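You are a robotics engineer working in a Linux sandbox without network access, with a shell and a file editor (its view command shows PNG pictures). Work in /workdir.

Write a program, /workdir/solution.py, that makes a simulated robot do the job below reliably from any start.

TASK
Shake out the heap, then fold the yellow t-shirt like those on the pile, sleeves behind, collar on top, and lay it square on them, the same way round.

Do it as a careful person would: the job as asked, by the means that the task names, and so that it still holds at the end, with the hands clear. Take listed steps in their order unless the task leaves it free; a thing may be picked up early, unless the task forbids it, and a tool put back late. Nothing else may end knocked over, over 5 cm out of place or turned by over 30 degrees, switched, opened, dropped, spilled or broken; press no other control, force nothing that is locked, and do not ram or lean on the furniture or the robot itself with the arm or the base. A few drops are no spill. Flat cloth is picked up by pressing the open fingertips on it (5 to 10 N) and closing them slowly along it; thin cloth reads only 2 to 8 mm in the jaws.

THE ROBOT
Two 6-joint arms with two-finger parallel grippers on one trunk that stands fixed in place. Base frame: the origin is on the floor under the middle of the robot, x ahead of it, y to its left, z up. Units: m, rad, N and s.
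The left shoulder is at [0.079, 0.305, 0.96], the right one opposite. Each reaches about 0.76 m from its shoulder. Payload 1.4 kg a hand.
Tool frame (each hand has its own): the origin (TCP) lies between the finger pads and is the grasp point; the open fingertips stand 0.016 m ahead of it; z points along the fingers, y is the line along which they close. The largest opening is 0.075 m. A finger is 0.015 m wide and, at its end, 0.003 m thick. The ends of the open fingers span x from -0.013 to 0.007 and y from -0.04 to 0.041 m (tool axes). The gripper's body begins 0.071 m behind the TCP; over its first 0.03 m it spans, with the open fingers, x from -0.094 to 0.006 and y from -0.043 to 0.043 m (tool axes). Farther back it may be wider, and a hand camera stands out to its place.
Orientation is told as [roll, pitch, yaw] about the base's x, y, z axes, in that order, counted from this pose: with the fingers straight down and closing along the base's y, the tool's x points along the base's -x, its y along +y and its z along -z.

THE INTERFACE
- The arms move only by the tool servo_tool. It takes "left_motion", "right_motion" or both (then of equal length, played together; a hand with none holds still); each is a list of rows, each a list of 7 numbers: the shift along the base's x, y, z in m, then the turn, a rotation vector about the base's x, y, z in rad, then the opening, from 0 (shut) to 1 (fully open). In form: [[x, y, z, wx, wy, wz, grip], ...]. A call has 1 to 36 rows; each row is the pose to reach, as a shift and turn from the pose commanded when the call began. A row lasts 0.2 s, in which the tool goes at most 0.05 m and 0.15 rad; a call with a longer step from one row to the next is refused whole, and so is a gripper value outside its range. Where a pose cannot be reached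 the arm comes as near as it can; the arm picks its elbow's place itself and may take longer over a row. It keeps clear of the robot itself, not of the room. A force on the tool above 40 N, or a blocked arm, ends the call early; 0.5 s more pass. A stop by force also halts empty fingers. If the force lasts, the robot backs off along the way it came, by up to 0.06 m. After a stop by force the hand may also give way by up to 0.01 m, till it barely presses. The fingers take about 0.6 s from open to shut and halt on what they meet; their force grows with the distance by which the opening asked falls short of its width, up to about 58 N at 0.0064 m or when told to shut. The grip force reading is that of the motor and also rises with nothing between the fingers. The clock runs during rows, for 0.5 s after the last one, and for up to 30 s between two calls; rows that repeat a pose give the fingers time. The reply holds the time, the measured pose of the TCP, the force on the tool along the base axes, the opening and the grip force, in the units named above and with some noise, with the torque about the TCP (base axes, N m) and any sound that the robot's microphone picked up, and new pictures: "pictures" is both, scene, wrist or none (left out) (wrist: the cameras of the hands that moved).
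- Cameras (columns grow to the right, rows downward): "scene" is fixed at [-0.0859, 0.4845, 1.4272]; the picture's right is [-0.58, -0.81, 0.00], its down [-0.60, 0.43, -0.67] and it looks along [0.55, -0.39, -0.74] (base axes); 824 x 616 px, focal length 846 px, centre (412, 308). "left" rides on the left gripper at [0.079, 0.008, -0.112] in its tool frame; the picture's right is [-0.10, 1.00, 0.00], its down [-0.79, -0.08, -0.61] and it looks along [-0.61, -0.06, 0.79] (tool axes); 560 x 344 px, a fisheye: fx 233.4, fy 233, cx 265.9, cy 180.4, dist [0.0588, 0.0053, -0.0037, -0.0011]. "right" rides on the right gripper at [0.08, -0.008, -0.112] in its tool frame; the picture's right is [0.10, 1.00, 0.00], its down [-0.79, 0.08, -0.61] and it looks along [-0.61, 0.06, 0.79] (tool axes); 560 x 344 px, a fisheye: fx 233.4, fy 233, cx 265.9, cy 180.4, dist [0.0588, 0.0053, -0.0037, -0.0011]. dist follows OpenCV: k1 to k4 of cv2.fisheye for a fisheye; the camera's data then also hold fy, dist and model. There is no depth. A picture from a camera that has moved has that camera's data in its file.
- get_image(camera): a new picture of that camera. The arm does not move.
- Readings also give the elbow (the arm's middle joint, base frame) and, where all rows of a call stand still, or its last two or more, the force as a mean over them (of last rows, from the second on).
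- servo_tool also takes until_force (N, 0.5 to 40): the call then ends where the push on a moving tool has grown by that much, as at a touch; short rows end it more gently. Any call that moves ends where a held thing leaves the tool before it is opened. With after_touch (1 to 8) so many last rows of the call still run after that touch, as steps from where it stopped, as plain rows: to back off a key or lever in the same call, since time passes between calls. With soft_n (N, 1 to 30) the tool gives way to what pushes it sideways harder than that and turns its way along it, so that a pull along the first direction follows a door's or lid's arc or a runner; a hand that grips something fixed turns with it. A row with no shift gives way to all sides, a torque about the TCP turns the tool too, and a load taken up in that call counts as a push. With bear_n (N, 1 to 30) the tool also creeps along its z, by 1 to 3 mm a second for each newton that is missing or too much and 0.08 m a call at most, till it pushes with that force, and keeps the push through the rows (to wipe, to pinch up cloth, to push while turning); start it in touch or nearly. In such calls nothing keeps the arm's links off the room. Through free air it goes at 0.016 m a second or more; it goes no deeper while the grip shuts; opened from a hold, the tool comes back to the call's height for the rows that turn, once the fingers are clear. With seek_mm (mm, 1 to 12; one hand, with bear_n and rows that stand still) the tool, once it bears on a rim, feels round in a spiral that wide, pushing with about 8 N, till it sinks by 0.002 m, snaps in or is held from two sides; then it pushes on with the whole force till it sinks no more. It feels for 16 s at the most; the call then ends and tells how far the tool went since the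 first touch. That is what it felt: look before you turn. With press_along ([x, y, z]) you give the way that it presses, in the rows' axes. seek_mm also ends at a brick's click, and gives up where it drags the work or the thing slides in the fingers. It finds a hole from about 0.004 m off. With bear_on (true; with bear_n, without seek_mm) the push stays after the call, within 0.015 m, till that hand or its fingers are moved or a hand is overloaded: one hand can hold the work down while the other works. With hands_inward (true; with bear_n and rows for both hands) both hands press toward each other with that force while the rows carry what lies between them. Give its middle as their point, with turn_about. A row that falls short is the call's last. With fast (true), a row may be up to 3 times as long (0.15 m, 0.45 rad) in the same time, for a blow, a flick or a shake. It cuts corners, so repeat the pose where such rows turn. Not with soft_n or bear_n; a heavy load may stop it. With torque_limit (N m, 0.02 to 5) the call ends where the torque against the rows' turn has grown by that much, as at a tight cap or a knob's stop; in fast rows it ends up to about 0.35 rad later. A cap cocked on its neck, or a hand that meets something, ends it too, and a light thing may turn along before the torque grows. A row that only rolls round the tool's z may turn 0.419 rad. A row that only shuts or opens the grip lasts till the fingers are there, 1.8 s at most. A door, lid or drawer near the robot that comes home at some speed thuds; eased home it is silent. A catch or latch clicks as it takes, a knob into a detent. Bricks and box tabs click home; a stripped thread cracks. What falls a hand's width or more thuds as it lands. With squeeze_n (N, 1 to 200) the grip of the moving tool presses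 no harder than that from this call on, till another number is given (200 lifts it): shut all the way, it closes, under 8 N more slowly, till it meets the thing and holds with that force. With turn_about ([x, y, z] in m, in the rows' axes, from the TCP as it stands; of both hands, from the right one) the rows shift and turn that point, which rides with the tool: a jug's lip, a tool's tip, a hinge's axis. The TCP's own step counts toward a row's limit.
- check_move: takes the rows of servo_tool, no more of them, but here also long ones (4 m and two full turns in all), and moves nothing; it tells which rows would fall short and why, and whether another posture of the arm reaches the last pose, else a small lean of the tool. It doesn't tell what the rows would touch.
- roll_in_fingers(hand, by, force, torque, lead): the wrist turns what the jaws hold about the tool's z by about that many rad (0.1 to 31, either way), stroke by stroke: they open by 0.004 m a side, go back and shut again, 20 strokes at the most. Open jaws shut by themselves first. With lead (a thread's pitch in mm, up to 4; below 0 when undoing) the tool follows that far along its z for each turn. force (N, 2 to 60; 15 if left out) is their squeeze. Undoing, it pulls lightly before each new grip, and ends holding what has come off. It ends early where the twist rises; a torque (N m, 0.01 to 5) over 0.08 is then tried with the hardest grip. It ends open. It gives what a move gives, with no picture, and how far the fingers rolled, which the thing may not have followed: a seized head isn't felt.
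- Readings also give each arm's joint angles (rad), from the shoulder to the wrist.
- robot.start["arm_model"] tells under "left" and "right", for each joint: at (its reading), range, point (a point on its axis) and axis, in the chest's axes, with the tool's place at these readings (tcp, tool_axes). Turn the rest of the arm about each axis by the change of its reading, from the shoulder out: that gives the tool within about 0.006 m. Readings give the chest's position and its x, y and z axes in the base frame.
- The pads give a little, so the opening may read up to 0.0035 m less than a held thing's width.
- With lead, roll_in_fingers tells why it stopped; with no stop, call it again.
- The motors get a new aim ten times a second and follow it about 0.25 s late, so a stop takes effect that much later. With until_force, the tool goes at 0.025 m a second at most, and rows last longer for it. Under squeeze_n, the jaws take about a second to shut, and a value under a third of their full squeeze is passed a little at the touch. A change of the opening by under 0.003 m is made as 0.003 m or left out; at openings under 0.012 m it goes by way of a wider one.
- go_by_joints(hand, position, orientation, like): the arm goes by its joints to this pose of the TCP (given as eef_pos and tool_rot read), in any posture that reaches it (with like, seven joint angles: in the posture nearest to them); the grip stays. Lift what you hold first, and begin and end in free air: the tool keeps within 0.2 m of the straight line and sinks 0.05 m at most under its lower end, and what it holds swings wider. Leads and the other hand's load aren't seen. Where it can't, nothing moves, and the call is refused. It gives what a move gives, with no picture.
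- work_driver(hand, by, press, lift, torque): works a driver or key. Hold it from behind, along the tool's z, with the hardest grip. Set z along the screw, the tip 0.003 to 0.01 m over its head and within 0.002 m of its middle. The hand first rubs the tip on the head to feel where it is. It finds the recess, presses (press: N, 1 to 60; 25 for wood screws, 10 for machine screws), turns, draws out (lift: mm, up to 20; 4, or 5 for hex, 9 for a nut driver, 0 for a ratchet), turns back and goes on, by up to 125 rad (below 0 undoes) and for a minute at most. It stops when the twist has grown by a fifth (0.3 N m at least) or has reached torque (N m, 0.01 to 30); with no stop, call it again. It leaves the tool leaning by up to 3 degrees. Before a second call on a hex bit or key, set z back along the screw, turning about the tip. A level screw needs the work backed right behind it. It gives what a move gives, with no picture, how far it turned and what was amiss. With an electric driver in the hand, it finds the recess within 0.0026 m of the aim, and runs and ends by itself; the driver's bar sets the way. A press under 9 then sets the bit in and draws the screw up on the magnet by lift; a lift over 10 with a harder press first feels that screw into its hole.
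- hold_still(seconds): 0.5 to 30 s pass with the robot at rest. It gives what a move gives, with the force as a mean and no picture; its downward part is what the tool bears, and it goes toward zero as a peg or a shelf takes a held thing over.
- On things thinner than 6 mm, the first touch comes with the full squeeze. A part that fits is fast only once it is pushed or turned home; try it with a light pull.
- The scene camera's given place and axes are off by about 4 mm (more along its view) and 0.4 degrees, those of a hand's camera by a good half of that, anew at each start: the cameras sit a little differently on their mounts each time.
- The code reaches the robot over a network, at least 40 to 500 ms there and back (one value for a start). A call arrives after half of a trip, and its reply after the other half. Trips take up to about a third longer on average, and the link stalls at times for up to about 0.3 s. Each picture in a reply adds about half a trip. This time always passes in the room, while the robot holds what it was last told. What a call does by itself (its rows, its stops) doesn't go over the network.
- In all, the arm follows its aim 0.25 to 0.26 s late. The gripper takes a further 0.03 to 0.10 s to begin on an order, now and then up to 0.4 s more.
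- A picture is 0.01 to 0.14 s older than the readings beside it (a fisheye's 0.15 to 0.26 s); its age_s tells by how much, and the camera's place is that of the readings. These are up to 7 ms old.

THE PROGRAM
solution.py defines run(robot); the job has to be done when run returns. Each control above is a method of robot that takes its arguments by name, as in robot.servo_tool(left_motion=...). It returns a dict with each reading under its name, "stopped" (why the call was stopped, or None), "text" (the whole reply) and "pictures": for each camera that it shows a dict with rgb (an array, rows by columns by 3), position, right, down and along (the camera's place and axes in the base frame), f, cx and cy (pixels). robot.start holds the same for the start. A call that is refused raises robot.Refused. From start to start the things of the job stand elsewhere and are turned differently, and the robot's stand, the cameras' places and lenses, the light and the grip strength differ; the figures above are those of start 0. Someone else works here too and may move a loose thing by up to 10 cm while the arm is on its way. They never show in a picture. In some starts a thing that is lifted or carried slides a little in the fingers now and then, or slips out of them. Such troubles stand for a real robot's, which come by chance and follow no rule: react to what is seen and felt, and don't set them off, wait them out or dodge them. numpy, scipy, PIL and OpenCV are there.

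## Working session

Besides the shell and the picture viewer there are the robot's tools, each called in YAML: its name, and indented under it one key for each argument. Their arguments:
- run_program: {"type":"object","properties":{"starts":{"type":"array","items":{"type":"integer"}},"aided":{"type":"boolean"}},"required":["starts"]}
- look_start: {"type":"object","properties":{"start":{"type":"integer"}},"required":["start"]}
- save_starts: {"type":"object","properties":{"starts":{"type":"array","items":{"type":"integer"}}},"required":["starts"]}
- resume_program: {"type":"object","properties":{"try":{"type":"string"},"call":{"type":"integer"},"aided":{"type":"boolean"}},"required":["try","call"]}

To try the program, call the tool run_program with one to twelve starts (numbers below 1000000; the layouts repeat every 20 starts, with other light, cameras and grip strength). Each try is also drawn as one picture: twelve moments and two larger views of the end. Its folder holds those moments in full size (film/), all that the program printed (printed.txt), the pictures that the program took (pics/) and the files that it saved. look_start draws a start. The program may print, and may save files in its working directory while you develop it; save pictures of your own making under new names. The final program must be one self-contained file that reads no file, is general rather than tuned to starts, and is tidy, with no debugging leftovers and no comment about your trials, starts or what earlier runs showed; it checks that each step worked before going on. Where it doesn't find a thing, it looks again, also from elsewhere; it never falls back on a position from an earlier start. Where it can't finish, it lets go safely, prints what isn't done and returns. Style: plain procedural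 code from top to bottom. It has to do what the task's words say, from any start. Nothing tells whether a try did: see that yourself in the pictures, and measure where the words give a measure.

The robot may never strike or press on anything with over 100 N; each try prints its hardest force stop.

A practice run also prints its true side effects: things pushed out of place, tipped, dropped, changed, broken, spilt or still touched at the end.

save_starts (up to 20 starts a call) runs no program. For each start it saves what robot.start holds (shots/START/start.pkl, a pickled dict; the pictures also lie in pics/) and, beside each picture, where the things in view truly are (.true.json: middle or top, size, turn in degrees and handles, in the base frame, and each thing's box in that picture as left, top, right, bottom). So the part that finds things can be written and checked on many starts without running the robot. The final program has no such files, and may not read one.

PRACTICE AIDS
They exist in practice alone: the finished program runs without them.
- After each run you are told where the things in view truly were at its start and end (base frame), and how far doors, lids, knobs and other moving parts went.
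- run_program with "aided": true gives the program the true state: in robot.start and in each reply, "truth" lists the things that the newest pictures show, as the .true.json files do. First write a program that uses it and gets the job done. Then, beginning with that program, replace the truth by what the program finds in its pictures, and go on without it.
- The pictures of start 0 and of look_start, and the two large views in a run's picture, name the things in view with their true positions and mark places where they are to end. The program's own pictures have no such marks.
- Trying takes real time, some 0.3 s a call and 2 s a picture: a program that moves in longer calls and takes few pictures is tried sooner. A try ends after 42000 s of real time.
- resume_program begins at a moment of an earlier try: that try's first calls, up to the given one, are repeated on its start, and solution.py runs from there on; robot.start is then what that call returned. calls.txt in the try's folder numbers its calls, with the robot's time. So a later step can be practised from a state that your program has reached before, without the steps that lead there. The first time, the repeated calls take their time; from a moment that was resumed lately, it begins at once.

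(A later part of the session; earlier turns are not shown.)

```bash
cd /workdir && cat dev/m1.py
```

```text
"""Shakes out the yellow t-shirt, folds it and lays it on the pile.

The shirt is lifted, shaken and laid out until it lies flat on its front. Both sides are folded
onto its back and the hem onto the shoulders. It is then turned over and drawn onto the pile.
"""
import itertools
import math
import pickle  #DEV
import time  #DEV

import cv2
import numpy as np
from scipy.ndimage import gaussian_filter1d, maximum_filter1d
from scipy.optimize import least_squares
from scipy.spatial.transform import Rotation
np.set_printoptions(precision=3, suppress=True, linewidth=200)  #DEV

# The robot
HANDS = ("left", "right")
BASE = {"left": np.array([0.06, 0.3, 0.96]), "right": np.array([0.06, -0.3, 0.96])}
LOW = np.array([-2.5, -1.5, 0.06, -1.51, -1.5, -2.03])
HIGH = np.array([2.5, 2.03, 3.03, 1.51, 1.5, 2.03])
UP = np.array([0.0, 0.0, 1.0])
DOWN = np.diag([-1.0, 1.0, -1.0])
TOOL = np.array([0.044, 0.0, 0.1663])
WIDEST = 0.075
BEAM = (np.array([-0.166, -0.435, 0.8]), np.array([0.166, 0.435, 0.86]))
SHELL = np.array([[x, side * y, z, radius] for side in (1, -1) for x, y, z, radius in (
    (0.005, 0.02, 0.01, 0.002), (0.004, 0.03, -0.043, 0.005), (-0.039, 0.018, -0.034, 0.015), (0.091, 0, -0.119, 0.01),
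    (-0.004, 0.035, -0.065, 0.01), (-0.076, 0.025, -0.067, 0.023), (-0.049, 0, -0.144, 0.026))])
TIPS = np.array([[0.007, 0, 0.016], [-0.013, 0, 0.016]])
HULL = np.array([[x, y, -0.071] for x in (-0.094, 0.006) for y in (-0.055, 0, 0.055)]
                + [[x, y, -0.035] for x in (-0.045, 0.007) for y in (-0.05, 0, 0.05)]
                + [[x, y, z] for x in (0.062, 0.1) for y in (-0.022, 0.022) for z in (-0.095, -0.13)])
FINGER = np.array([[0.008, -0.001, 0.018], [0.008, 0.005, 0.018], [-0.014, -0.001, 0.018], [-0.014, 0.005, 0.018],
                   [0.008, -0.001, -0.065], [0.008, 0.03, -0.045], [0.008, 0.03, -0.065], [-0.07, -0.001, -0.05],
                   [-0.07, 0.03, -0.05]])
PALM = np.array([[x, y, z] for x in (0.008, -0.02, -0.09) for y in (-0.046, 0.046) for z in (-0.06, -0.085)])
LOOKOUT = np.array([-0.12, -0.04, 1.02, 1.38, -0.07, -1.88])
CLOSING = ((0.5, 0.25), (0.75, 0.5), (0.9, 0.75), (1, 1), (1, 1))
LEANS = sorted(itertools.product(np.arange(-2, 2, 0.08), repeat=2), key=np.linalg.norm)[:1400]

# The table and the shirts
TABLE_Z = 0.74
WALL = (np.array([0.7071, -0.7071]), 0.575)
PILE_Z = 0.782
SHIRT_WIDTH, SHIRT_LENGTH = 0.31, 0.425
FOLDED_WIDTH, FOLDED_LENGTH = 0.189, 0.229
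PRINT_OFFSET = 0.035
RUNWAY = (np.array([0.245, 0.25]), np.array([0.946, -0.324]))
TOW_LEAN = 0.3
LAUNCH = (np.array([0.35, 0.46]), np.array([1.0, 0.0]))
BLADE_LEAN, BLADE_OFFSET = 0.56, 0.028

# The map of the table as seen from above
CELL = 0.002
CORNER = np.array([-0.25, -0.25])
GRID = np.stack(np.meshgrid(np.arange(-0.25, 0.95, CELL), np.arange(-0.25, 1.1, CELL)), -1)

S = {}


class Trouble(Exception):
    """A step did not work."""


def log(*a):  #DEV
    with open("log.txt", "a") as f:  #DEV
        print(*a, file=f)  #DEV
#DEV
#DEV
# ---------------------------------------------------------------- geometry

def rot(v):
    return cv2.Rodrigues(np.asarray(v, float))[0]


def rotvec(R):
    return Rotation.from_matrix(R).as_rotvec()


def norm(v):
    return np.linalg.norm(v, axis=-1)


def unit(v):
    return np.asarray(v, float) / (norm(v) + 1e-12)


def wrap(a):
    return (a + np.pi) % (2 * np.pi) - np.pi


def at(xy, z):
    return np.array([xy[0], xy[1], z])


def heading(a):
    return np.stack([np.cos(a), np.sin(a)], -1)


def bearing(v):
    return math.atan2(v[1], v[0])


def left_of(v):
    return np.stack([-v[..., 1], v[..., 0]], -1)


def local(points, frame):
    """A frame is an origin and a direction; gives how far the points lie to its left and along it."""
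    return (points - frame[0]) @ np.array([left_of(frame[1]), frame[1]]).T


def world(points, frame):
    return frame[0] + np.asarray(points) @ np.array([left_of(frame[1]), frame[1]])


def off_pile(points, pile):
    """How far the points lie outside of the pile's edges."""
    return norm(np.maximum(np.abs(local(points, pile)) - [FOLDED_WIDTH / 2, FOLDED_LENGTH / 2], 0))


def ground(xy):
    return PILE_Z + 0.012 if S["pile"] and off_pile(xy, S["pile"]) < 0.01 else TABLE_Z


# ---------------------------------------------------------------- the arms

def forward(hand, q):
    out = at(heading(q[0]), 0)
    a = q[1] + q[2] + q[3]
    upper, fore, last, across = (math.sin(b) * out + math.cos(b) * UP
                                 for b in (q[1], q[1] + q[2] - 0.24, a, a + np.pi / 2))
    wrist = BASE[hand] + 0.02 * out + 0.264 * upper + 0.2522 * fore + 0.074 * last
    R = np.column_stack([across, np.cross(UP, out), last]) @ rot([-q[4], 0, 0]) @ rot([0, 0, q[5]])
    return wrist + R @ TOOL, R


def inverse(hand, p, R):
    """The joint angles for a pose, whatever their ranges."""
    w = p - R @ TOOL - BASE[hand]
    az = bearing(w)
    out, side = at(heading(az), 0), at(heading(az + np.pi / 2), 0)
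    a = math.atan2(R[:, 2] @ out, R[2, 2])
    if a < -0.6:
        a += 2 * np.pi
    across = math.cos(a) * out - math.sin(a) * UP
    r, h = w @ out - 0.02 - 0.074 * math.sin(a), w[2] - 0.074 * math.cos(a)
    c = min(1, max(-1, (r * r + h * h - 0.264 ** 2 - 0.2522 ** 2) / (2 * 0.264 * 0.2522)))
    bend = math.acos(c)
    first = math.atan2(r, h) - math.atan2(0.2522 * math.sin(bend), 0.264 + 0.2522 * c)
    return np.array([az, first, bend + 0.24, a - first - bend - 0.24, math.asin(min(1, max(-1, R[:, 2] @ side))),
                     math.atan2(-(across @ R[:, 1]), across @ R[:, 0])])


def azimuth(hand, p):
    return bearing(p[:2] - BASE[hand][:2])


def posed(yaw, lean):
    """The tool turned by yaw, its fingers leaning toward the level vector lean by its length."""
    return rot([lean[1], -lean[0], 0]) @ rot(yaw * UP) @ DOWN


def split(R):
    """The yaw and the lean of an orientation."""
    lean = unit(R[:2, 2]) * math.acos(np.clip(-R[2, 2], -1, 1))
    return bearing((rot([-lean[1], lean[0], 0]) @ R @ DOWN)[:, 0]), lean


def room(p, R):
    """How far the gripper stays from the beam, the shoulders and the wall."""
    x, y, z = balls = (p + SHELL[:, :3] @ R.T).T
    to_beam = norm(np.maximum(np.maximum(BEAM[0] - balls.T, balls.T - BEAM[1]), 0))
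    to_shoulder = norm(np.column_stack([x, np.abs(y), np.maximum(z - 0.02, 0.96)]) - BASE["left"]) - 0.065
    return (np.min([to_beam, to_shoulder, WALL[1] - WALL[0] @ [x, y]], 0) - SHELL[:, 3]).min()


def allowed(hand, p, R, floor=TABLE_Z, slack=0.0):
    """Whether the arm reaches the pose with the gripper clear of the table, the wall and the robot."""
    q = inverse(hand, p, R)
    return (q[2] > 0.55 + 14 * slack and np.all(q > LOW + slack) and np.all(q < HIGH - slack)
            and p[2] + (HULL @ R[2]).min() > floor + 0.012 and room(p, R) > 0.008 + 0.4 * slack)


def clearance(poses):
    """About how much room is left between the two arms."""
    parts = []
    for hand, (p, R) in poses.items():
        q = inverse(hand, p, R)
        elbow = BASE[hand] + at((0.02 + 0.264 * math.sin(q[1])) * heading(q[0]), 0.264 * math.cos(q[1]))
        joints = [BASE[hand], elbow, p - R @ TOOL, p + R @ [-0.044, 0, -0.09]]
        links = np.vstack([np.linspace(a, b, 10) for a, b in zip(joints, joints[1:])])
        parts.append((np.vstack([links, p + HULL @ R.T]), np.r_[[0.035] * len(links), [0] * len(HULL)]))
    (a, thick_a), (b, thick_b) = parts
    return (norm(a[:, None] - b) - thick_a[:, None] - thick_b).min()


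def pose_at(hand, p, yaw, lean=(0, 0), slack=0.01):
    """A pose at p, or else just above it, with the yaw and the lean nearest to those wished."""
    az = azimuth(hand, p)
    yaw = az + np.clip(wrap(yaw - az), -1.8, 1.8)
    for rise in np.arange(0, 0.1, 0.015):
        for extra in LEANS:
            R = posed(yaw, np.add(lean, extra))
            if allowed(hand, p + rise * UP, R, slack=slack):
                return p + rise * UP, R
    raise Trouble("a place is out of reach")


def turned_yaw(hand, p, turn):
    """The yaw at p for a hand that turns by so much on its way there, as far as its wrist allows."""
    here, R = measured(hand)
    roll = wrap(split(R)[0] - azimuth(hand, here)) + turn + azimuth(hand, here) - azimuth(hand, p)
    return azimuth(hand, p) + np.clip(roll, -1.8, 1.8)


def lifted(hand, pose, rise):
    return pose_at(hand, pose[0] + rise * UP, *split(pose[1]))


def stance(hand, edge, way, bite, lean=(0, 0), roll=0.0, dip=0.09):
    """How to stand on the cloth with one fingertip bite inside its edge and the other one outside; or None.

    Gives place, orientation, closing direction and opening. The outer finger dips a little lower, so that
    it scoops the cloth toward the inner one. Where the edge is too far away the bite goes deeper.
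    """
    best = None
    for depth in bite + np.array([0, 0.012, 0.025, 0.04]):
        spot, opening = edge + depth * way, min(depth + 0.018, WIDEST)
        az = azimuth(hand, spot)
        for off, flip in itertools.product(sorted(np.arange(-1.4, 1.41, 0.1), key=abs), (0, np.pi)):
            axis = heading(bearing(way) + off)
            yaw = az + wrap(bearing(axis) + np.pi / 2 + flip - az)
            wish = heading(yaw) @ lean
            for tilt in sorted(np.arange(-0.77, 0.78, 0.07), key=lambda t: abs(t - wish)):
                cost = (abs(off) + 0.6 * abs(tilt - wish) + 3 * max(abs(tilt) - 0.57, 0) + 0.15 * abs(yaw - az - roll)
                        + 25 * (depth - bite))
                if best and cost >= best[0]:
                    continue
                R = rot(dip * np.cross(at(axis, 0), UP)) @ posed(yaw, tilt * heading(yaw))
                tips = TIPS @ R.T
                lowest = np.average(tips, 0, np.exp(-(tips[:, 2] - tips[:, 2].min()) / 0.004))
                p = at(spot - opening / 2 * axis - lowest[:2], ground(spot) - tips[:, 2].min())
                if (allowed(hand, p, R, slack=0.02) and allowed(hand, p + 0.04 * UP, R)
                        and allowed(hand, p + at(opening / 2 * axis, -0.015), R, floor=0, slack=0.01)):
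                    best = (cost, p, R, axis, opening)
                    break
    return best and best[1:]


def measured(hand):
    reply = S["reply"]
    return np.array(reply[hand + "_eef_pos"]), Rotation.from_euler("xyz", reply[hand + "_tool_rot"]).as_matrix() @ DOWN


def fingertips(hand):
    p, R = measured(hand)
    return p + 0.016 * R[:, 2]


def holds(hand, least=0.0005):
    return S["grip"][hand] == 0 and least < S["reply"][hand + "_opening"] < 0.035


def play(paths, rest=0, pressing=False, **options):
    """paths: hand -> rows of place, orientation and grip. So many rows of rest follow.

    A move counts from where the hand stands, or from its last command if it is pressing on something.
    """
    count = max(map(len, paths.values())) + rest
    paths = {h: [(*S["origin"][h], None)] + rows + rows[-1:] * (count - len(rows)) for h, rows in paths.items()}
    for i in range(0, count, 36):
        motions, goals = {}, {h: rows[i:i + 37][-1] for h, rows in paths.items()}
        for h, rows in paths.items():
            p0, R0, _ = rows[i]
            motions[h + "_motion"] = [[*map(float, p - p0), *map(float, rotvec(R @ R0.T)), float(g)]
                                      for p, R, g in rows[i + 1:i + 37]]
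        t0 = time.time()  #DEV
        try:
            S["reply"] = S["robot"].servo_tool(**motions, **options)
        except S["robot"].Refused as refusal:
            raise Trouble(f"a move was refused: {refusal}")
        for h, (p, R, g) in goals.items():  #DEV
            r, m = S["reply"], measured(h)  #DEV
            log("  t=%.1f (%.0fs)" % (r["t"], time.time() - t0), h, "to", p, "y%.1f" % split(R)[0], np.round(split(R)[1], 1), "err", m[0] - p, rotvec(m[1] @ R.T), "F", r[h + "_force"], "open", r[h + "_opening"], r["stopped"] or "", [v for k, v in r.items() if k.startswith(h + " hand")] or "", r.get("sound", ""))  #DEV
        for h, (p, R, grip) in goals.items():
            S["grip"][h], S["origin"][h] = grip, measured(h)
        if S["reply"]["stopped"]:
            raise Trouble(f"a move was stopped: {S['reply']['stopped']}")
        if any(norm(measured(h)[0] - p) > 0.045 or norm(rotvec(measured(h)[1] @ R.T)) > 0.3 for h, (p, R, _) in goals.items()):
            raise Trouble("an arm fell short of its goal")
        if pressing:
            S["origin"].update({h: goal[:2] for h, goal in goals.items()})


def line(a, b, grip, step=0.04, least=1):
    turn = rotvec(b[1] @ a[1].T)
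    n = max(least, math.ceil(norm(b[0] - a[0]) / step), math.ceil(norm(turn) / 0.13))
    return [(a[0] + (b[0] - a[0]) * k / n, rot(turn * k / n) @ a[1], grip) for k in range(1, n + 1)]


def into_rows(paths, grip, step):
    """Cuts finely drawn paths of equal length into the rows of a move."""
    costs = [[max(norm(b[0] - a[0]) / step, norm(rotvec(b[1] @ a[1].T)) / 0.14, 1e-6) for a, b in zip(path, path[1:])]
             for path in paths.values()]
    clock = np.concatenate([[0], np.cumsum(np.max(costs, 0))])
    marks = np.interp(np.linspace(0, clock[-1], math.ceil(clock[-1]) + 1)[1:], clock, np.arange(len(clock)))
    rows = {h: [] for h in paths}
    for (h, path), mark in itertools.product(paths.items(), marks):
        i = min(int(mark), len(path) - 2)
        (p, R), (p1, R1) = path[i:i + 2]
        rows[h].append((p + (p1 - p) * (mark - i), rot(rotvec(R1 @ R.T) * (mark - i)) @ R, grip))
    return rows


def swing(hand, goal, grip):
    """Rows that take an empty hand to the goal by its joints."""
    start = S["origin"][hand]
    joints = np.linspace(inverse(hand, *start), inverse(hand, *goal), 25)[1:-1]
    return into_rows({hand: [start] + [forward(hand, q) for q in joints] + [goal]}, grip, 0.047)[hand]


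def carry_path(hand, points, R_end, counts):
    """Poses through the points that lean outward as far as the arm needs."""
    p0, R0 = S["origin"][hand]
    (yaw0, lean0), (yaw1, lean1) = split(R0), split(R_end)
    yaw0 = azimuth(hand, p0) + wrap(yaw0 - azimuth(hand, p0))
    yaw1 = azimuth(hand, points[-1]) + wrap(yaw1 - azimuth(hand, points[-1]))
    legs = [np.linspace(a, b, n + 1)[1:] for a, b, n in zip([p0] + points, points, counts)]
    places = np.vstack([p0] + legs)
    outward = np.array([azimuth(hand, p) for p in places])
    yaws = np.clip(np.linspace(yaw0, yaw1, len(places)), outward - 1.9, outward + 1.9)
    leans = np.linspace(lean0, lean1, len(places))
    needs = [0]
    for p, yaw, lean, out in zip(places[1:], yaws[1:], leans[1:], heading(outward[1:])):
        fitting = (e + 0.03 * (e > 0) for e in np.arange(0, 2.1, 0.04) if allowed(hand, p, posed(yaw, lean + e * out)))
        needs.append(next(fitting, needs[-1]))
    gone = np.concatenate([[0], np.cumsum(norm(np.diff(places, axis=0)))])
    path = [(p0, R0)]
    for p, yaw, lean, out, need, s in list(zip(places, yaws, leans, heading(outward), needs, gone))[1:]:
        early = min(np.max(needs - 3 * np.abs(gone - s)), 6 * s, 6 * (gone[-1] - s))
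        R = posed(yaw, lean + max(early, need) * out)
        path.append((p, R if allowed(hand, p, R) else posed(yaw, lean + need * out)))
    return path


def move_held(rows, **options):
    play(rows, **options)
    if not all(map(holds, rows)):
        raise Trouble("the shirt slipped out of the fingers")


def carry(plans, step=0.047):
    """plans: hand -> (places on the way, last pose). The hands pass their places together."""
    points = {h: [*via, end[0]] for h, (via, end) in plans.items()}
    legs = np.max([norm(np.diff([S["origin"][h][0]] + points[h], axis=0)) for h in plans], 0)
    counts = np.maximum(np.ceil(legs / 0.012).astype(int), 2)
    move_held(into_rows({h: carry_path(h, points[h], end[1], counts) for h, (_, end) in plans.items()}, 0, step))
```

```bash
cd /workdir && cat dev/m2.py
```

```text
# ---------------------------------------------------------------- seeing

def cells(xy):
    return (np.asarray(xy) - CORNER) / CELL


def disc(radius):
    size = 2 * round(radius / CELL) + 1
    return cv2.getStructuringElement(cv2.MORPH_ELLIPSE, (size, size))


def grown(mask, radius):
    return cv2.dilate(mask.astype(np.uint8), disc(radius)) > 0


def sample(image, points):
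    where = cells(points).astype(np.float32)
    return cv2.remap(image.astype(np.float32), where[..., 0], where[..., 1], cv2.INTER_LINEAR)


def project(cam, points, widest=1.08):
    x, y, z = np.moveaxis((points - cam["position"]) @ cam["axes"], -1, 0)
    r = np.hypot(x, y) + 1e-9
    a = np.arctan2(r, z)
    bent = np.where(a < widest, a * np.polyval([*cam["dist"][::-1], 1], a * a), 50) / r
    return np.stack([cam["cx"] + cam["f"] * bent * x, cam["cy"] + cam["fy"] * bent * y], -1)


def picture(hand, tag=""):
    """A new picture from the hand's camera, with the gripper blacked out."""
    reply = S["robot"].get_image(camera=hand)
    keep(hand, tag, reply)  #DEV
    cam = dict(reply["pictures"][hand])
    p, R = measured(hand)
    cam.update(rgb=np.maximum(cam["rgb"], 1), position=np.array(cam["position"]), tcp=p,
               axes=np.column_stack([cam["right"], cam["down"], cam["along"]]))
    finger = FINGER + [0, S["reply"][hand + "_opening"] / 2, 0]
    for part in (finger, finger * [1, -1, 1], PALM):
        cv2.fillConvexPoly(cam["rgb"], cv2.convexHull(np.int32(project(cam, p + part @ R.T, 3))), (0, 0, 0))
    return cam


def from_above(cam, z, turn=(0, 0, 0)):
    """The picture as a map, if all lay at the height z and the hand were off by turn (camera axes)."""
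    points = (np.dstack([GRID, np.full(GRID.shape[:2], z)]) - cam["tcp"]) @ rot(cam["axes"] @ turn) + cam["tcp"]
    pixels = project(cam, points).astype(np.float32)
    top = cv2.remap(cam["rgb"], pixels[..., 0], pixels[..., 1], cv2.INTER_LINEAR)
    return top * ~grown(top.max(-1) == 0, CELL)[..., None]


def colours(top):
    """Masks of the yellow cloth, the bare wood, the blue print and pale things."""
    rgb = cv2.GaussianBlur(top.astype(np.float32), (0, 0), 0.8) + 4
    red, green = np.log(rgb[..., 0] / rgb[..., 1]), np.log(rgb[..., 1] / rgb[..., 2])
    score = green - 2 * red
    lit = (rgb.max(-1) > 28) & (top.max(-1) > 0)
    warm = lit & (red > 0.14) & (green > 0.18) & (score < 0.15)
    cast, warmth = -0.15, 0.7
    if warm.sum() > 500:
        cast, warmth = np.clip(np.median(score[warm]), -0.35, 0.05), np.median((red + green)[warm])
    sure = lit & (score > cast + 0.45) & (green > 0.6)
    margin = np.clip(0.36 * (np.median(score[sure]) - cast), 0.22, 0.45) if sure.sum() > 100 else 0.35
    yellow = lit & (score > cast + margin) & (green > 0.42) & (red > -0.1)
    blue = lit & (red < -0.2) & (green < 0.25) & (rgb[..., 1] > 50)
    pale = lit & ~blue & (red + green < warmth - 0.33) & (rgb[..., 1] > 70)
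    return dict(yellow=yellow, blue=blue, pale=pale, wood=lit & ~yellow & ~pale & (red > 0.14) & (green > 0.18))


def largest(mask):
    """The outline of the mask's largest patch, and the patch with its holes filled."""
    mask = cv2.morphologyEx(mask.astype(np.uint8), cv2.MORPH_OPEN, disc(0.003))
    found = cv2.findContours(mask, cv2.RETR_EXTERNAL, cv2.CHAIN_APPROX_NONE)[0]
    if not found:
        return np.zeros((0, 2)), mask > 0
    best = max(found, key=cv2.contourArea)
    return best[:, 0] * CELL + CORNER, cv2.drawContours(np.zeros_like(mask), [best], -1, 1, -1) > 0


def read_view(cams, z):
    """A map from pictures of the lookout posture, with the shirt's patch and outline."""
    turn = np.linalg.solve(S["weight"], S["evidence"])
    top = from_above(cams[0], z, turn)
    for cam in cams[1:]:
        top = np.where(top.any(-1, keepdims=True), top, from_above(cam, z, turn))
    view = dict(colours(top), cam=cams[0], z=z, turn=turn, unseen=~top.any(-1), light=top[..., :2].mean(-1))
    view["top"] = top  #DEV
    patch = largest(view["yellow"])[1]
    view["outline"], view["patch"] = largest(view["yellow"] | (view["blue"] & grown(patch, 0.02)))
    return view


def shift_of(view, cam, xy, reach):
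    """How far the cloth round xy lies in a close picture from where the view has it, and how well the two agree."""
    close = colours(from_above(cam, view["z"]))
    steps = np.arange(-0.11, 0.111, CELL)
    wider = np.arange(-0.11 - reach, 0.111 + reach, CELL)
    window, area = (np.stack(np.meshgrid(s, s), -1) for s in (steps, wider))
    votes = sample(close["yellow"] | close["blue"], xy + window) - sample(close["wood"], xy + window)
    votes *= np.exp(-0.5 * (norm(window) / 0.05) ** 2).astype(np.float32)
    fit = cv2.matchTemplate(2 * sample(view["patch"], xy + area) - 1, votes, cv2.TM_CCORR)
    shifts = window[0, 0] - area[:fit.shape[0], :fit.shape[1]]
    best = np.unravel_index(np.argmax(fit - 200 * (norm(shifts) / reach) ** 2), fit.shape)
    return shifts[best], fit[best] / (np.abs(votes).sum() + 1)


def learn(view, xy, shift, doubt):
    """Refines the estimate of how far the hand is really turned in the lookout posture."""
    cam, point = view["cam"], at(xy, view["z"])
    ray = point - cam["position"]
    moves = np.cross(cam["axes"].T, point - cam["tcp"])
    J = (moves - np.outer(moves[:, 2] / ray[2], ray))[:, :2].T
    S["weight"] = S["weight"] + J.T @ J / doubt ** 2
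    S["evidence"] = S["evidence"] + J.T @ (shift + J @ view["turn"]) / doubt ** 2


def share(mask, frame, across, along):
    """The part of a rectangle in the frame that the mask covers."""
    return sample(mask, world(np.stack(np.meshgrid(np.linspace(*across, 40), np.linspace(*along, 40)), -1), frame)).mean()


def find_tips(view):
    """The corners and ends of the cloth, sharpest first: place, the way into the cloth, and bluntness."""
    outline, kernel = view["outline"], disc(0.035).astype(np.float32)
    blunt = sample(cv2.filter2D(view["patch"].astype(np.float32), -1, kernel / kernel.sum()), outline[None])[0]
    cloth = GRID[view["patch"]]
    tips = []
    for i in np.argsort(blunt):
        near = norm(outline - outline[i]) < 0.025
        if (blunt[i] < 0.42 or not tips) and blunt[i] <= blunt[near].min() and all(norm(outline[i] - t[0]) > 0.02 for t in tips):
            tips.append((outline[i], unit(cloth[norm(cloth - outline[i]) < 0.05].mean(0) - outline[i]), blunt[i]))
    return tips


def stitches(view, frame, across):
    """How plainly a dark line of stitches runs along the edge on which the frame stands."""
    strip = world(np.stack(np.meshgrid(np.linspace(*across, 80), np.arange(-0.03, 0.08, 0.001)), -1), frame)
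    edge = gaussian_filter1d((1 - sample(view["patch"], strip)[:59]).sum(0), 3).round().astype(int)
    light = np.log(5 + np.take_along_axis(sample(view["light"], strip), edge + np.arange(8, 29)[:, None], 0))
    dark = maximum_filter1d((light[:-8] + light[8:]) / 2 - light[4:-4], 3, axis=0)[1:-1]
    return np.quantile(dark, 0.2, axis=1).max()


def find_hem(view, tips, expected):
    """The frame on the middle of the hem that points into the shirt, and the hem's width; or None.

    A doubtful hem counts if it lies at an expected place.
    """
    best, patch = (0.8, None), view["patch"]
    for (right, _, blunt_right), (left, _, blunt_left) in itertools.permutations(tips, 2):
        half = norm(left - right) / 2
        if not 0.115 < half < 0.175:
            continue
        frame = ((left + right) / 2, -left_of(unit(left - right)))
        middle = (0.03 - half, half - 0.03)
        body = share(patch, frame, middle, (0.025, 0.13)) - share(patch, frame, (-half, half), (-0.06, -0.02))
        if body < 0.85:
            continue
        straight = share(patch, frame, middle, (0.003, 0.015)) - share(patch, frame, middle, (-0.015, -0.003))
        beside = max(share(patch, frame, (s * (half + 0.025), s * (half + 0.06)), (-0.03, 0.12)) for s in (1, -1))
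        score = (body + 0.3 * straight - 0.6 * beside - 3 * abs(2 * half - SHIRT_WIDTH) - max(blunt_left, blunt_right)
                 + 8 * min(stitches(view, frame, middle), 0.05) + 0.3 * any(norm(frame[0] - xy) < 0.06 for xy in expected))
        log("   hem?", right, left, "score %.2f body %.2f straight %.2f beside %.2f width %.3f seam %.3f" % (score, body, straight, beside, 2 * half, stitches(view, frame, middle)))  #DEV
        if score > best[0]:
            best = (score, (frame, 2 * half))
    return best[1]


def square_up(view, frame, sides):
    """Fits the frame to the hem and to the given sides of the shirt."""
    for window in (0.04, 0.025, 0.015):
        u, w = local(view["outline"], frame).T
        rows, gaps = [[1, 0, 0], [0, 1, 0], [0, 0, 0.5]], [0, 0, 0]
        for i in np.flatnonzero((np.abs(u) < 0.08 + 0.02 * len(sides)) & (np.abs(w) < window)):
            rows.append([0, 1, -u[i]])
            gaps.append(w[i])
        for side in sides:
            for i in np.flatnonzero((np.abs(u - side * SHIRT_WIDTH / 2) < window) & (w > 0.03) & (w < 0.21)):
                rows.append([1, 0, w[i]])
                gaps.append(u[i] - side * SHIRT_WIDTH / 2)
        across, along, turn = np.linalg.lstsq(np.array(rows), np.array(gaps), rcond=None)[0]
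        frame = (world([across, along], frame), heading(bearing(frame[1]) + turn))
    return frame


def follow(before, frame, view, side):
    """Finds a frame of an earlier view again, by the part of the outline that a fold on this side leaves alone."""
    def window(margin):
        return np.stack(np.meshgrid(np.arange(-140 - margin, 141 + margin), np.arange(-135 - margin, 136 + margin)), -1) * CELL

    centre = np.array([0, SHIRT_LENGTH / 2])
    middle = (world(centre, frame), frame[1])
    rim = grown(before["patch"], 0.02) & grown(~before["patch"], 0.02)
    votes = sample((2.0 * before["patch"] - 1) * rim, world(window(0), middle)) * (side * window(0)[..., 0] < 0.06)
    best = (0.6, None)
    for way in heading(bearing(frame[1]) + np.radians(np.arange(-15, 15.1, 1))):
        fit = cv2.matchTemplate(2 * sample(view["patch"], world(window(55), (middle[0], way))) - 1, votes, cv2.TM_CCORR)
        row, column = np.unravel_index(fit.argmax(), fit.shape)
        if fit.max() / np.abs(votes).sum() > best[0]:
            origin = world((np.array([column, row]) - 55) * CELL - centre, (middle[0], way))
            best = (fit.max() / np.abs(votes).sum(), (origin, way))
    log("FOLLOW", best)  #DEV
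    if not best[1]:
        raise Trouble("the shirt has lost its shape")
    return best[1]


def outermost(view, frame, side, along):
    """The point of the outline that lies farthest out on one side, within a stretch of the frame."""
    u, w = local(view["outline"], frame).T
    inside = (w > along[0]) & (w < along[1])
    if not inside.any():
        raise Trouble("the shirt is not where it lay")
    far = np.max(side * u[inside])
    return np.array([side * far, np.median(w[inside & (side * u > far - 0.005)])])


def ends_at(view, frame, across):
    """Where the cloth begins and ends along the frame, on a line parallel to it."""
    u, w = local(view["outline"], frame).T
    w = w[np.abs(u - across) < 0.008]
    if not len(w):
        raise Trouble("the shirt is not where it lay")
    return w.min(), w.max()


def reaches(view, frame):
    """How far a folded shirt reaches to the frame's left, right, front and back: along most of each edge, and at the most."""
    places, found = local(view["outline"], frame), []
    for (axis, half), side in itertools.product(((0, 0.09), (1, 0.07)), (1, -1)):
        out, along = side * places[:, axis], places[:, 1 - axis]
        profile = [out[np.abs(along - t) < 0.005].max(initial=0) for t in np.linspace(-half, half, 15)]
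        found.append((np.median(profile), out.max()))
    return np.transpose(found)


def print_of(view, cloth):
    """The middle and the area of the blue print that lies on the given cloth."""
    count, labels, stats, middles = cv2.connectedComponentsWithStats(view["blue"].astype(np.uint8))
    for i in 1 + np.argsort(-stats[1:, cv2.CC_STAT_AREA])[:6]:
        blob = labels == i
        if cloth[grown(blob, 0.016) & ~grown(blob, 0.008)].mean() > 0.6:
            return middles[i] * CELL + CORNER, stats[i, cv2.CC_STAT_AREA] * CELL ** 2
    return None, 0.0


def fit_folded(votes, guesses, reach):
    """The frame, near one of the guesses, of the folded shirt's rectangle that takes in the most votes."""
    steps = np.arange(-0.13 - reach, 0.13 + reach, CELL)
    window = np.stack(np.meshgrid(steps, steps), -1)
    size = tuple(2 * round(s / 2 / CELL) + 1 for s in (FOLDED_WIDTH, FOLDED_LENGTH))
    best = None
    for guess in guesses:
        score = cv2.GaussianBlur(cv2.blur(sample(votes, world(window, guess)), size), (0, 0), 3)
        score -= 0.01 * (norm(window) / reach) ** 2 + (norm(window) > reach)
        i = np.unravel_index(score.argmax(), score.shape)
        if best is None or score[i] > best[0]:
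            best = (score[i], (world(window[i], guess), guess[1]))
    return best


def find_folded(view, colour, collars=np.arange(0, 6.28, 0.1)):
    """The frame on the middle of a folded shirt of that colour that points to its collar; or None."""
    spot, area = print_of(view, view[colour])
    if area < 0.001:
        return None
    votes = (view[colour] | view["blue"]) * 1.0 - view["wood"]
    _, frame = fit_folded(votes, [(spot + PRINT_OFFSET * way, way) for way in heading(collars)], 0.02)
    ways = heading(bearing(frame[1]) + np.radians(np.arange(-6, 6.1, 0.5)))
    score, frame = fit_folded(votes, [(frame[0], way) for way in ways], 0.03)
    log("FOLDED", colour, frame, "score %.2f print" % score, local(spot, frame), area)  #DEV
    return frame if score > 0.55 else None
```

```bash
cd /workdir && cat dev/m3.py; cat dev/final.py; cat dev/seq.py
```

```text
# ---------------------------------------------------------------- looking and handling

def parking():
    return {"right": swing("right", pose_at("right", np.array([0.38, -0.23, 0.98]), 0.3), 0.1)}


def look(spin, tag=""):
    """A picture from the left arm's lookout posture, turned by spin, with the right arm out of the way."""
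    play({"left": swing("left", forward("left", LOOKOUT + [spin, 0, 0, 0, 0, 0]), 0.1), **parking()}, rest=2)
    return picture("left", tag)


def spin_for(xy):
    return float(np.clip(azimuth("left", xy) + 0.25, 0, 2.1))


def overview(tag, z=TABLE_Z + 0.004, spin=0.0):
    """A map with the whole shirt on it, from as many sides as that takes."""
    cams = []
    for extra in (0, 0.4, -0.35, 0.9, 1.6):
        cams.append(look(min(spin + extra, 2.3), tag if not cams else "more"))
        view = read_view(cams, z)
        found = view["patch"].sum() * CELL ** 2 > 0.01
        if found and (len(cams) > 2 or not (grown(view["patch"], 0.006) & view["unseen"]).any()):
            return view
    raise Trouble("the shirt is not to be seen")


def press_and_close(stances):
    """Presses the open fingertips on the cloth with about 8 N and closes them along it, the inner one standing still."""
    rows, grips = {}, {h: opening / WIDEST for h, (*_, opening) in stances.items()}
    for h, (p, R, _, _) in stances.items():
        high, near, deep = ((p + z * UP, R) for z in (0.032, 0.012, 0.007 * norm(R[:2, 2]) - 0.006))
        rows[h] = swing(h, high, grips[h]) + line(high, near, grips[h], 0.021) + line(near, deep, grips[h], 0.007)
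    play(rows, pressing=True)
    for _ in range(4):
        lack = {h: 8 - S["reply"][h + "_force"][2] for h in stances}
        rows = {h: [(S["origin"][h][0] - np.clip(lack[h] / 1200, -0.008, 0.006) * UP, R, grips[h])]
                for h, (_, R, _, _) in stances.items() if not -7 < lack[h] < 3}
        if not rows:
            break
        play(rows, pressing=True)
    play({h: [(S["origin"][h][0] + at(axis, 0) * opening / 2 * slid, R, grips[h] * (1 - shut)) for slid, shut in CLOSING]
          for h, (_, R, axis, opening) in stances.items()}, pressing=True)


def inward(grasps, lean):
    """Leans of that size that point the two hands toward each other."""
    across = unit(grasps["left"][0] - grasps["right"][0])
    return {"left": -lean * across, "right": lean * across}


def pinch(view, grasps, bite=0.022, leans=None, rolls=None, doubt=0.01):
    """grasps: hand -> (a point on the cloth's edge, the way into the cloth). Gives the bite that took hold.

    Each hand corrects its aim by a close picture. One that comes up empty looks again and bites deeper.
    """
    shifts = {h: np.zeros(2) for h in grasps}
    rolls = dict(rolls or {h: 0 for h in grasps})

    def stance_of(h, depth=bite, dip=0.09):
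        edge, way = grasps[h]
        found = stance(h, edge + shifts[h], way, depth, leans[h] if leans else (0, 0), rolls[h], dip)
        if not found:
            raise Trouble("the shirt's edge is out of reach")
        rolls[h] = wrap(split(found[1])[0] - azimuth(h, found[0]))
        return found

    rows = {}
    for h in grasps:
        *pose, _, opening = stance_of(h)
        high = lifted(h, pose, 0.09)
        rows[h] = swing(h, high, opening / WIDEST) + line(high, lifted(h, pose, 0.06), opening / WIDEST, 0.03)
        log("PINCH", h, grasps[h], split(pose[1]), "r %.3f" % norm(pose[0][:2] - BASE[h][:2]), "opening %.3f" % opening)  #DEV
    for depth, dip in ((bite, 0.09), (bite + 0.013, 0.16), (bite + 0.026, 0.04)):
        play(rows, rest=1)
        for h in rows:
            before = shifts[h]
            shifts[h], agreement = shift_of(view, picture(h, "hover"), grasps[h][0], 0.08)
            log("shift", h, shifts[h], "agree %.2f" % agreement)  #DEV
            if norm(shifts[h] - before) > 0.025:
                play({h: swing(h, lifted(h, stance_of(h)[:2], 0.06), S["grip"][h])}, rest=2)
                shifts[h], agreement = shift_of(view, picture(h, "hover"), grasps[h][0], 0.08)
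                log("shift again", h, shifts[h], "agree %.2f" % agreement)  #DEV
            if agreement < 0.5:
                raise Trouble("the shirt is not where it lay")
            if depth == bite:
                learn(view, grasps[h][0], shifts[h], doubt if h == "left" else 2 * doubt)
        log("eps", np.linalg.solve(S["weight"], S["evidence"]))  #DEV
        press_and_close({h: stance_of(h, depth, dip) for h in rows})
        rows = {h: line(S["origin"][h], lifted(h, measured(h), 0.07), 0.7, least=4) for h in rows if not holds(h, 0.0012)}
        if not rows:
            return depth
        log("EMPTY", list(rows))  #DEV
    raise Trouble("the fingers got no hold on the shirt")


def release(hands, away=(0, 0), opening=0.035, sweep=(0, 0)):
    """Opens the hands and lifts them off. With sweep, they first stroke the edge that they held down flat."""
    rows, grip = {}, opening / WIDEST
    for h in hands:
        p, R = S["origin"][h]
        rows[h] = line((p, R), (p + (0.003 + opening / 2 * abs(R[2, 1])) * UP, R), grip, least=3)
        if norm(sweep):
            p, R = pose_at(h, p + at(sweep, 0.006), *split(R))
            rows[h] += line(rows[h][-1], (p, R), grip, 0.02)
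        out = pose_at(h, p - (0.025 + 0.04 * norm(R[:2, 2])) * R[:, 2] + at(away, 0), *split(R))
        rows[h] += line(rows[h][-1], out, grip, 0.02) + line(out, lifted(h, out, 0.08), grip)
    play(rows)


def let_go():
    """Puts down what the hands still hold, well on the table, and takes them up from it."""
    for _ in range(3):
        try:
            high = [h for h in HANDS if holds(h) and fingertips(h)[2] > ground(fingertips(h)[:2]) + 0.07]
            if high:
                middle = np.mean([measured(h)[0] for h in high], 0)
                move = at([0.44, 0.28 if "left" in high else 0.15], middle[2]) - middle
                plans = {}
                for h in high:
                    p = measured(h)[0] + move
                    low = at(p, TABLE_Z + 0.05)
                    plans[h] = ([p], pose_at(h, low, turned_yaw(h, low, 0)))
                carry(plans)
            busy = [h for h in HANDS if S["grip"][h] == 0 or fingertips(h)[2] < TABLE_Z + 0.09]
            if busy:
                release(busy)
            return
        except Trouble as trouble:
            print("While letting go:", trouble)
    play({h: [(*S["origin"][h], 0.5)] * 3 for h in HANDS})


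def lay(tops, ends, height=0.042):
    """Lifts the shirt to the tops, shakes it there and draws it out over the table to the ends."""
    hands = list(tops)

    def yaw_for(h, places):
        if len(hands) == 1:
            return 0.0
        now = measured("left")[0] - measured("right")[0]
        return turned_yaw(h, places[h], wrap(bearing(places["left"] - places["right"]) - bearing(now)))

    drag = np.mean([ends[h] - tops[h][:2] for h in hands], 0)
    high = {h: pose_at(h, tops[h], yaw_for(h, tops)) for h in hands}
    low = {h: pose_at(h, at(ends[h], TABLE_Z + height), yaw_for(h, ends), -0.5 * unit(drag)) for h in hands}
    carry({h: ([measured(h)[0] + 0.1 * UP], high[h]) for h in hands})
    jerk = at(0.06 * unit(drag), -0.1)
    move_held({h: [(p + k * jerk, R, 0) for k in (1, 1, 0, 0, 1, 1, 0, 0, 0)] for h, (p, R) in high.items()}, fast=True)
    snap("scene", "hang")  #DEV
    carry({h: ([at(tops[h], TABLE_Z + 0.028 + 0.9 * norm(drag))], low[h]) for h in hands})
    return unit(drag)


def both(middle, across, span):
    """Places for the two hands, span apart on a line in the direction across."""
    reach = np.zeros(len(middle))
    reach[:2] = span / 2 * heading(across)
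    return {"left": middle + reach, "right": middle - reach}


def turn_over(hands, way, steps, lean, step):
    """Carries the held edge through steps of distance along way and height; the fingers end leaning back."""
    plans = {}
    for h in hands:
        R, tip = measured(h)[1], fingertips(h)
        yaw, tilt = split(R)
        kept = tilt - (tilt @ way) * way if len(hands) > 1 else np.zeros(2)
        tips = [tip + at(gone * way, height) for gone, height in steps]
        R_end = pose_at(h, tips[-1] + 0.016 * UP, yaw, kept - lean * way)[1]
        points = [p - 0.016 * unit(R[:, 2] + (R_end - R)[:, 2] * (k + 1) / len(tips)) for k, p in enumerate(tips)]
        plans[h] = (points[:-1], pose_at(h, points[-1], yaw, split(R_end)[1]))
    carry(plans, step)


"""final.py cols runs... -> last lookout view in the believed pile frame, pile outline red, +2.5 cm orange"""
import sys; sys.path.insert(0,'/workdir/dev')
from lib2 import *
m=load('m1','m2',quiet=True); ims=[]; names=[]
def rect(cam,turn,fr,z,half=0.17,step=0.0008):
    st=np.arange(-half,half,step); pts=m.world(np.stack(np.meshgrid(-st,-st),-1),fr)
    P=(np.dstack([pts,np.full(pts.shape[:2],z)])-cam['tcp'])@m.rot(cam['axes']@turn)+cam['tcp']
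    pix=m.project(cam,P).astype(np.float32)
    return np.ascontiguousarray(cv2.remap(cam['rgb'],pix[...,0],pix[...,1],cv2.INTER_CUBIC)[...,::-1]), (lambda q:(int((half-q[0])/step),int((half-q[1])/step)))
if __name__=='__main__':
  for r in sys.argv[2:]:
    fs=sorted(glob.glob(r+'/shot_*_flipped.pkl')); ps=sorted(glob.glob(r+'/shot_*_left_pile.pkl'))
    if len(fs)<2: continue
    d=shot(fs[-1]); dp=shot(ps[-1]); cp=cam_of(m,dp); cam=cam_of(m,d)
    pile=m.find_folded(m.read_view([cp],m.PILE_Z-0.01),'pale')
    im,P=rect(cam,d['eps'],pile,0.79)
    cv2.rectangle(im,P((0.0945,0.1145)),P((-0.0945,-0.1145)),(0,0,255),1); cv2.rectangle(im,P((0.1195,0.1395)),P((-0.1195,-0.1395)),(255,0,0),1)
    ims.append(im); names.append(r.split('/')[-1])
  cv2.imwrite('/workdir/view/a.png',mont(ims,int(sys.argv[1]),None,names))
"""seq.py run -> table views and raw wrist views in order"""
import sys; sys.path.insert(0,'/workdir/dev')
from lib2 import *
import final
m=final.m; ims=[]; names=[]
for r in sys.argv[1:]:
  for f in sorted(glob.glob(r+'/shot_*.pkl')):
    d=shot(f); tag=d['tag']
    if tag in ('pinched','towing'):
        ims.append(cv2.resize(d['cam']['rgb'][0:320,100:420,::-1],(320,320))); names.append('%s %.1f'%(tag,1000*d['opening']))
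    elif tag=='hang':
        c=d['cam']; t=truth_of(d); q=(np.array(t['centre'])-c['position'])@np.array([c['right'],c['down'],c['along']]).T
        x,y=int(c['cx']+c['f']*q[0]/q[2]),int(c['cy']+c['f']*q[1]/q[2]); big=np.pad(c['rgb'],((600,600),(600,600),(0,0)))
        ims.append(np.ascontiguousarray(big[y+440:y+760,x+440:x+760,::-1])); names.append('scene')
    elif tag=='flipped':
        cam=cam_of(m,d); fr=m.find_folded(m.read_view([cam],0.755),'yellow',np.pi+np.arange(-1,1.01,0.1))
        im,P=final.rect(cam,d['eps'],fr,0.755,0.16,0.001); cv2.rectangle(im,P((0.0945,0.1145)),P((-0.0945,-0.1145)),(0,0,255),1); ims.append(im); names.append('table z%.3f'%(truth_of(d) or {}).get('top_z',0))
cv2.imwrite('/workdir/view/a.png',mont(ims,6,None,names))
```

```bash
cd /workdir && python3 dev/final.py 4 runs/042_start{59,49,44,50,55,57,58}; cat dev/story.py; cat dev/devlog.py
```

```text
import sys,re
for d in sys.argv[1:]:
    t=0; out=[]
    for l in open(d+'/log.txt'):
        m=re.match(r'  t=([\d.]+)',l)
        if m: t=float(m[1]); continue
        l=re.sub(r'array\(|np\.float\d+','',l.strip())
        if l.startswith('MOVE'): out.append('%d:%s'%(t,l.split()[1]))
        elif l.startswith('EMPTY'): out.append('E'+''.join(h[0] for h in re.findall('left|right',l)))
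        elif l.startswith('TROUBLE'): out.append('!(%s)'%l[8:].replace('a move was ','').replace('stopped: stopped in ','')[:48])
        elif l.startswith('FLAT'): out.append('[%s]'%' '.join(l.split()[2:9:2]))
        elif l.startswith('STATE') and 'hem None' not in l: out.append('H%s'%('+' if float(l.split()[-1])>0.002 else '-' if float(l.split()[-1])<0.0003 else '?'))
        elif l.startswith(('HALF','FINAL','CHECK')): out.append(l[:70])
        elif 'Error' in l and 'raise' not in l: out.append(l[:60])
    print(d.split('_')[-1],' '.join(out),'| end %d'%t)
def keep(hand, tag, r):  #DEV
    for t in r.get("truth") or []:  #DEV
        if t["name"].startswith("yellow"): S["truth"] = t  #DEV
        if "white" in t["name"]: S["true pile"] = t  #DEV
    S["n"] = S.get("n", 0) + 1  #DEV
    r = {**S["reply"], **r}  #DEV
    d = dict(hand=hand, cam=r["pictures"][hand], truth=r.get("truth"), tag=tag, t=r["t"], eps=np.linalg.solve(S["weight"], S["evidence"]), weight=S["weight"], evidence=S["evidence"], pile=S.get("true pile"), frame=S.get("frame"))  #DEV
    if hand != "scene": d.update(pose=measured(hand), q=r[hand + "_joint angles"], opening=r[hand + "_opening"])  #DEV
    pickle.dump(d, open("shot_%03d_%03d_%s_%s.pkl" % (S["n"], int(r["t"]), hand, tag), "wb"))  #DEV
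    t = S.get("truth", {})  #DEV
    for u in r.get("truth") or []:  #DEV
        if "folded" in u["name"] and tag != "hover": log("   ", u["name"], u["centre"], u["yaw"], u["tilt"])  #DEV
    if tag not in ("hover", "shut"): log("SNAP", S["n"], tag, hand, t.get("own_corners"), t.get("neck"), t.get("lies_open"), t.get("top_z"))  #DEV
#DEV
#DEV
def snap(hand, tag):  #DEV
    keep(hand, tag, S["robot"].get_image(camera=hand))  #DEV
#DEV
#DEV
```

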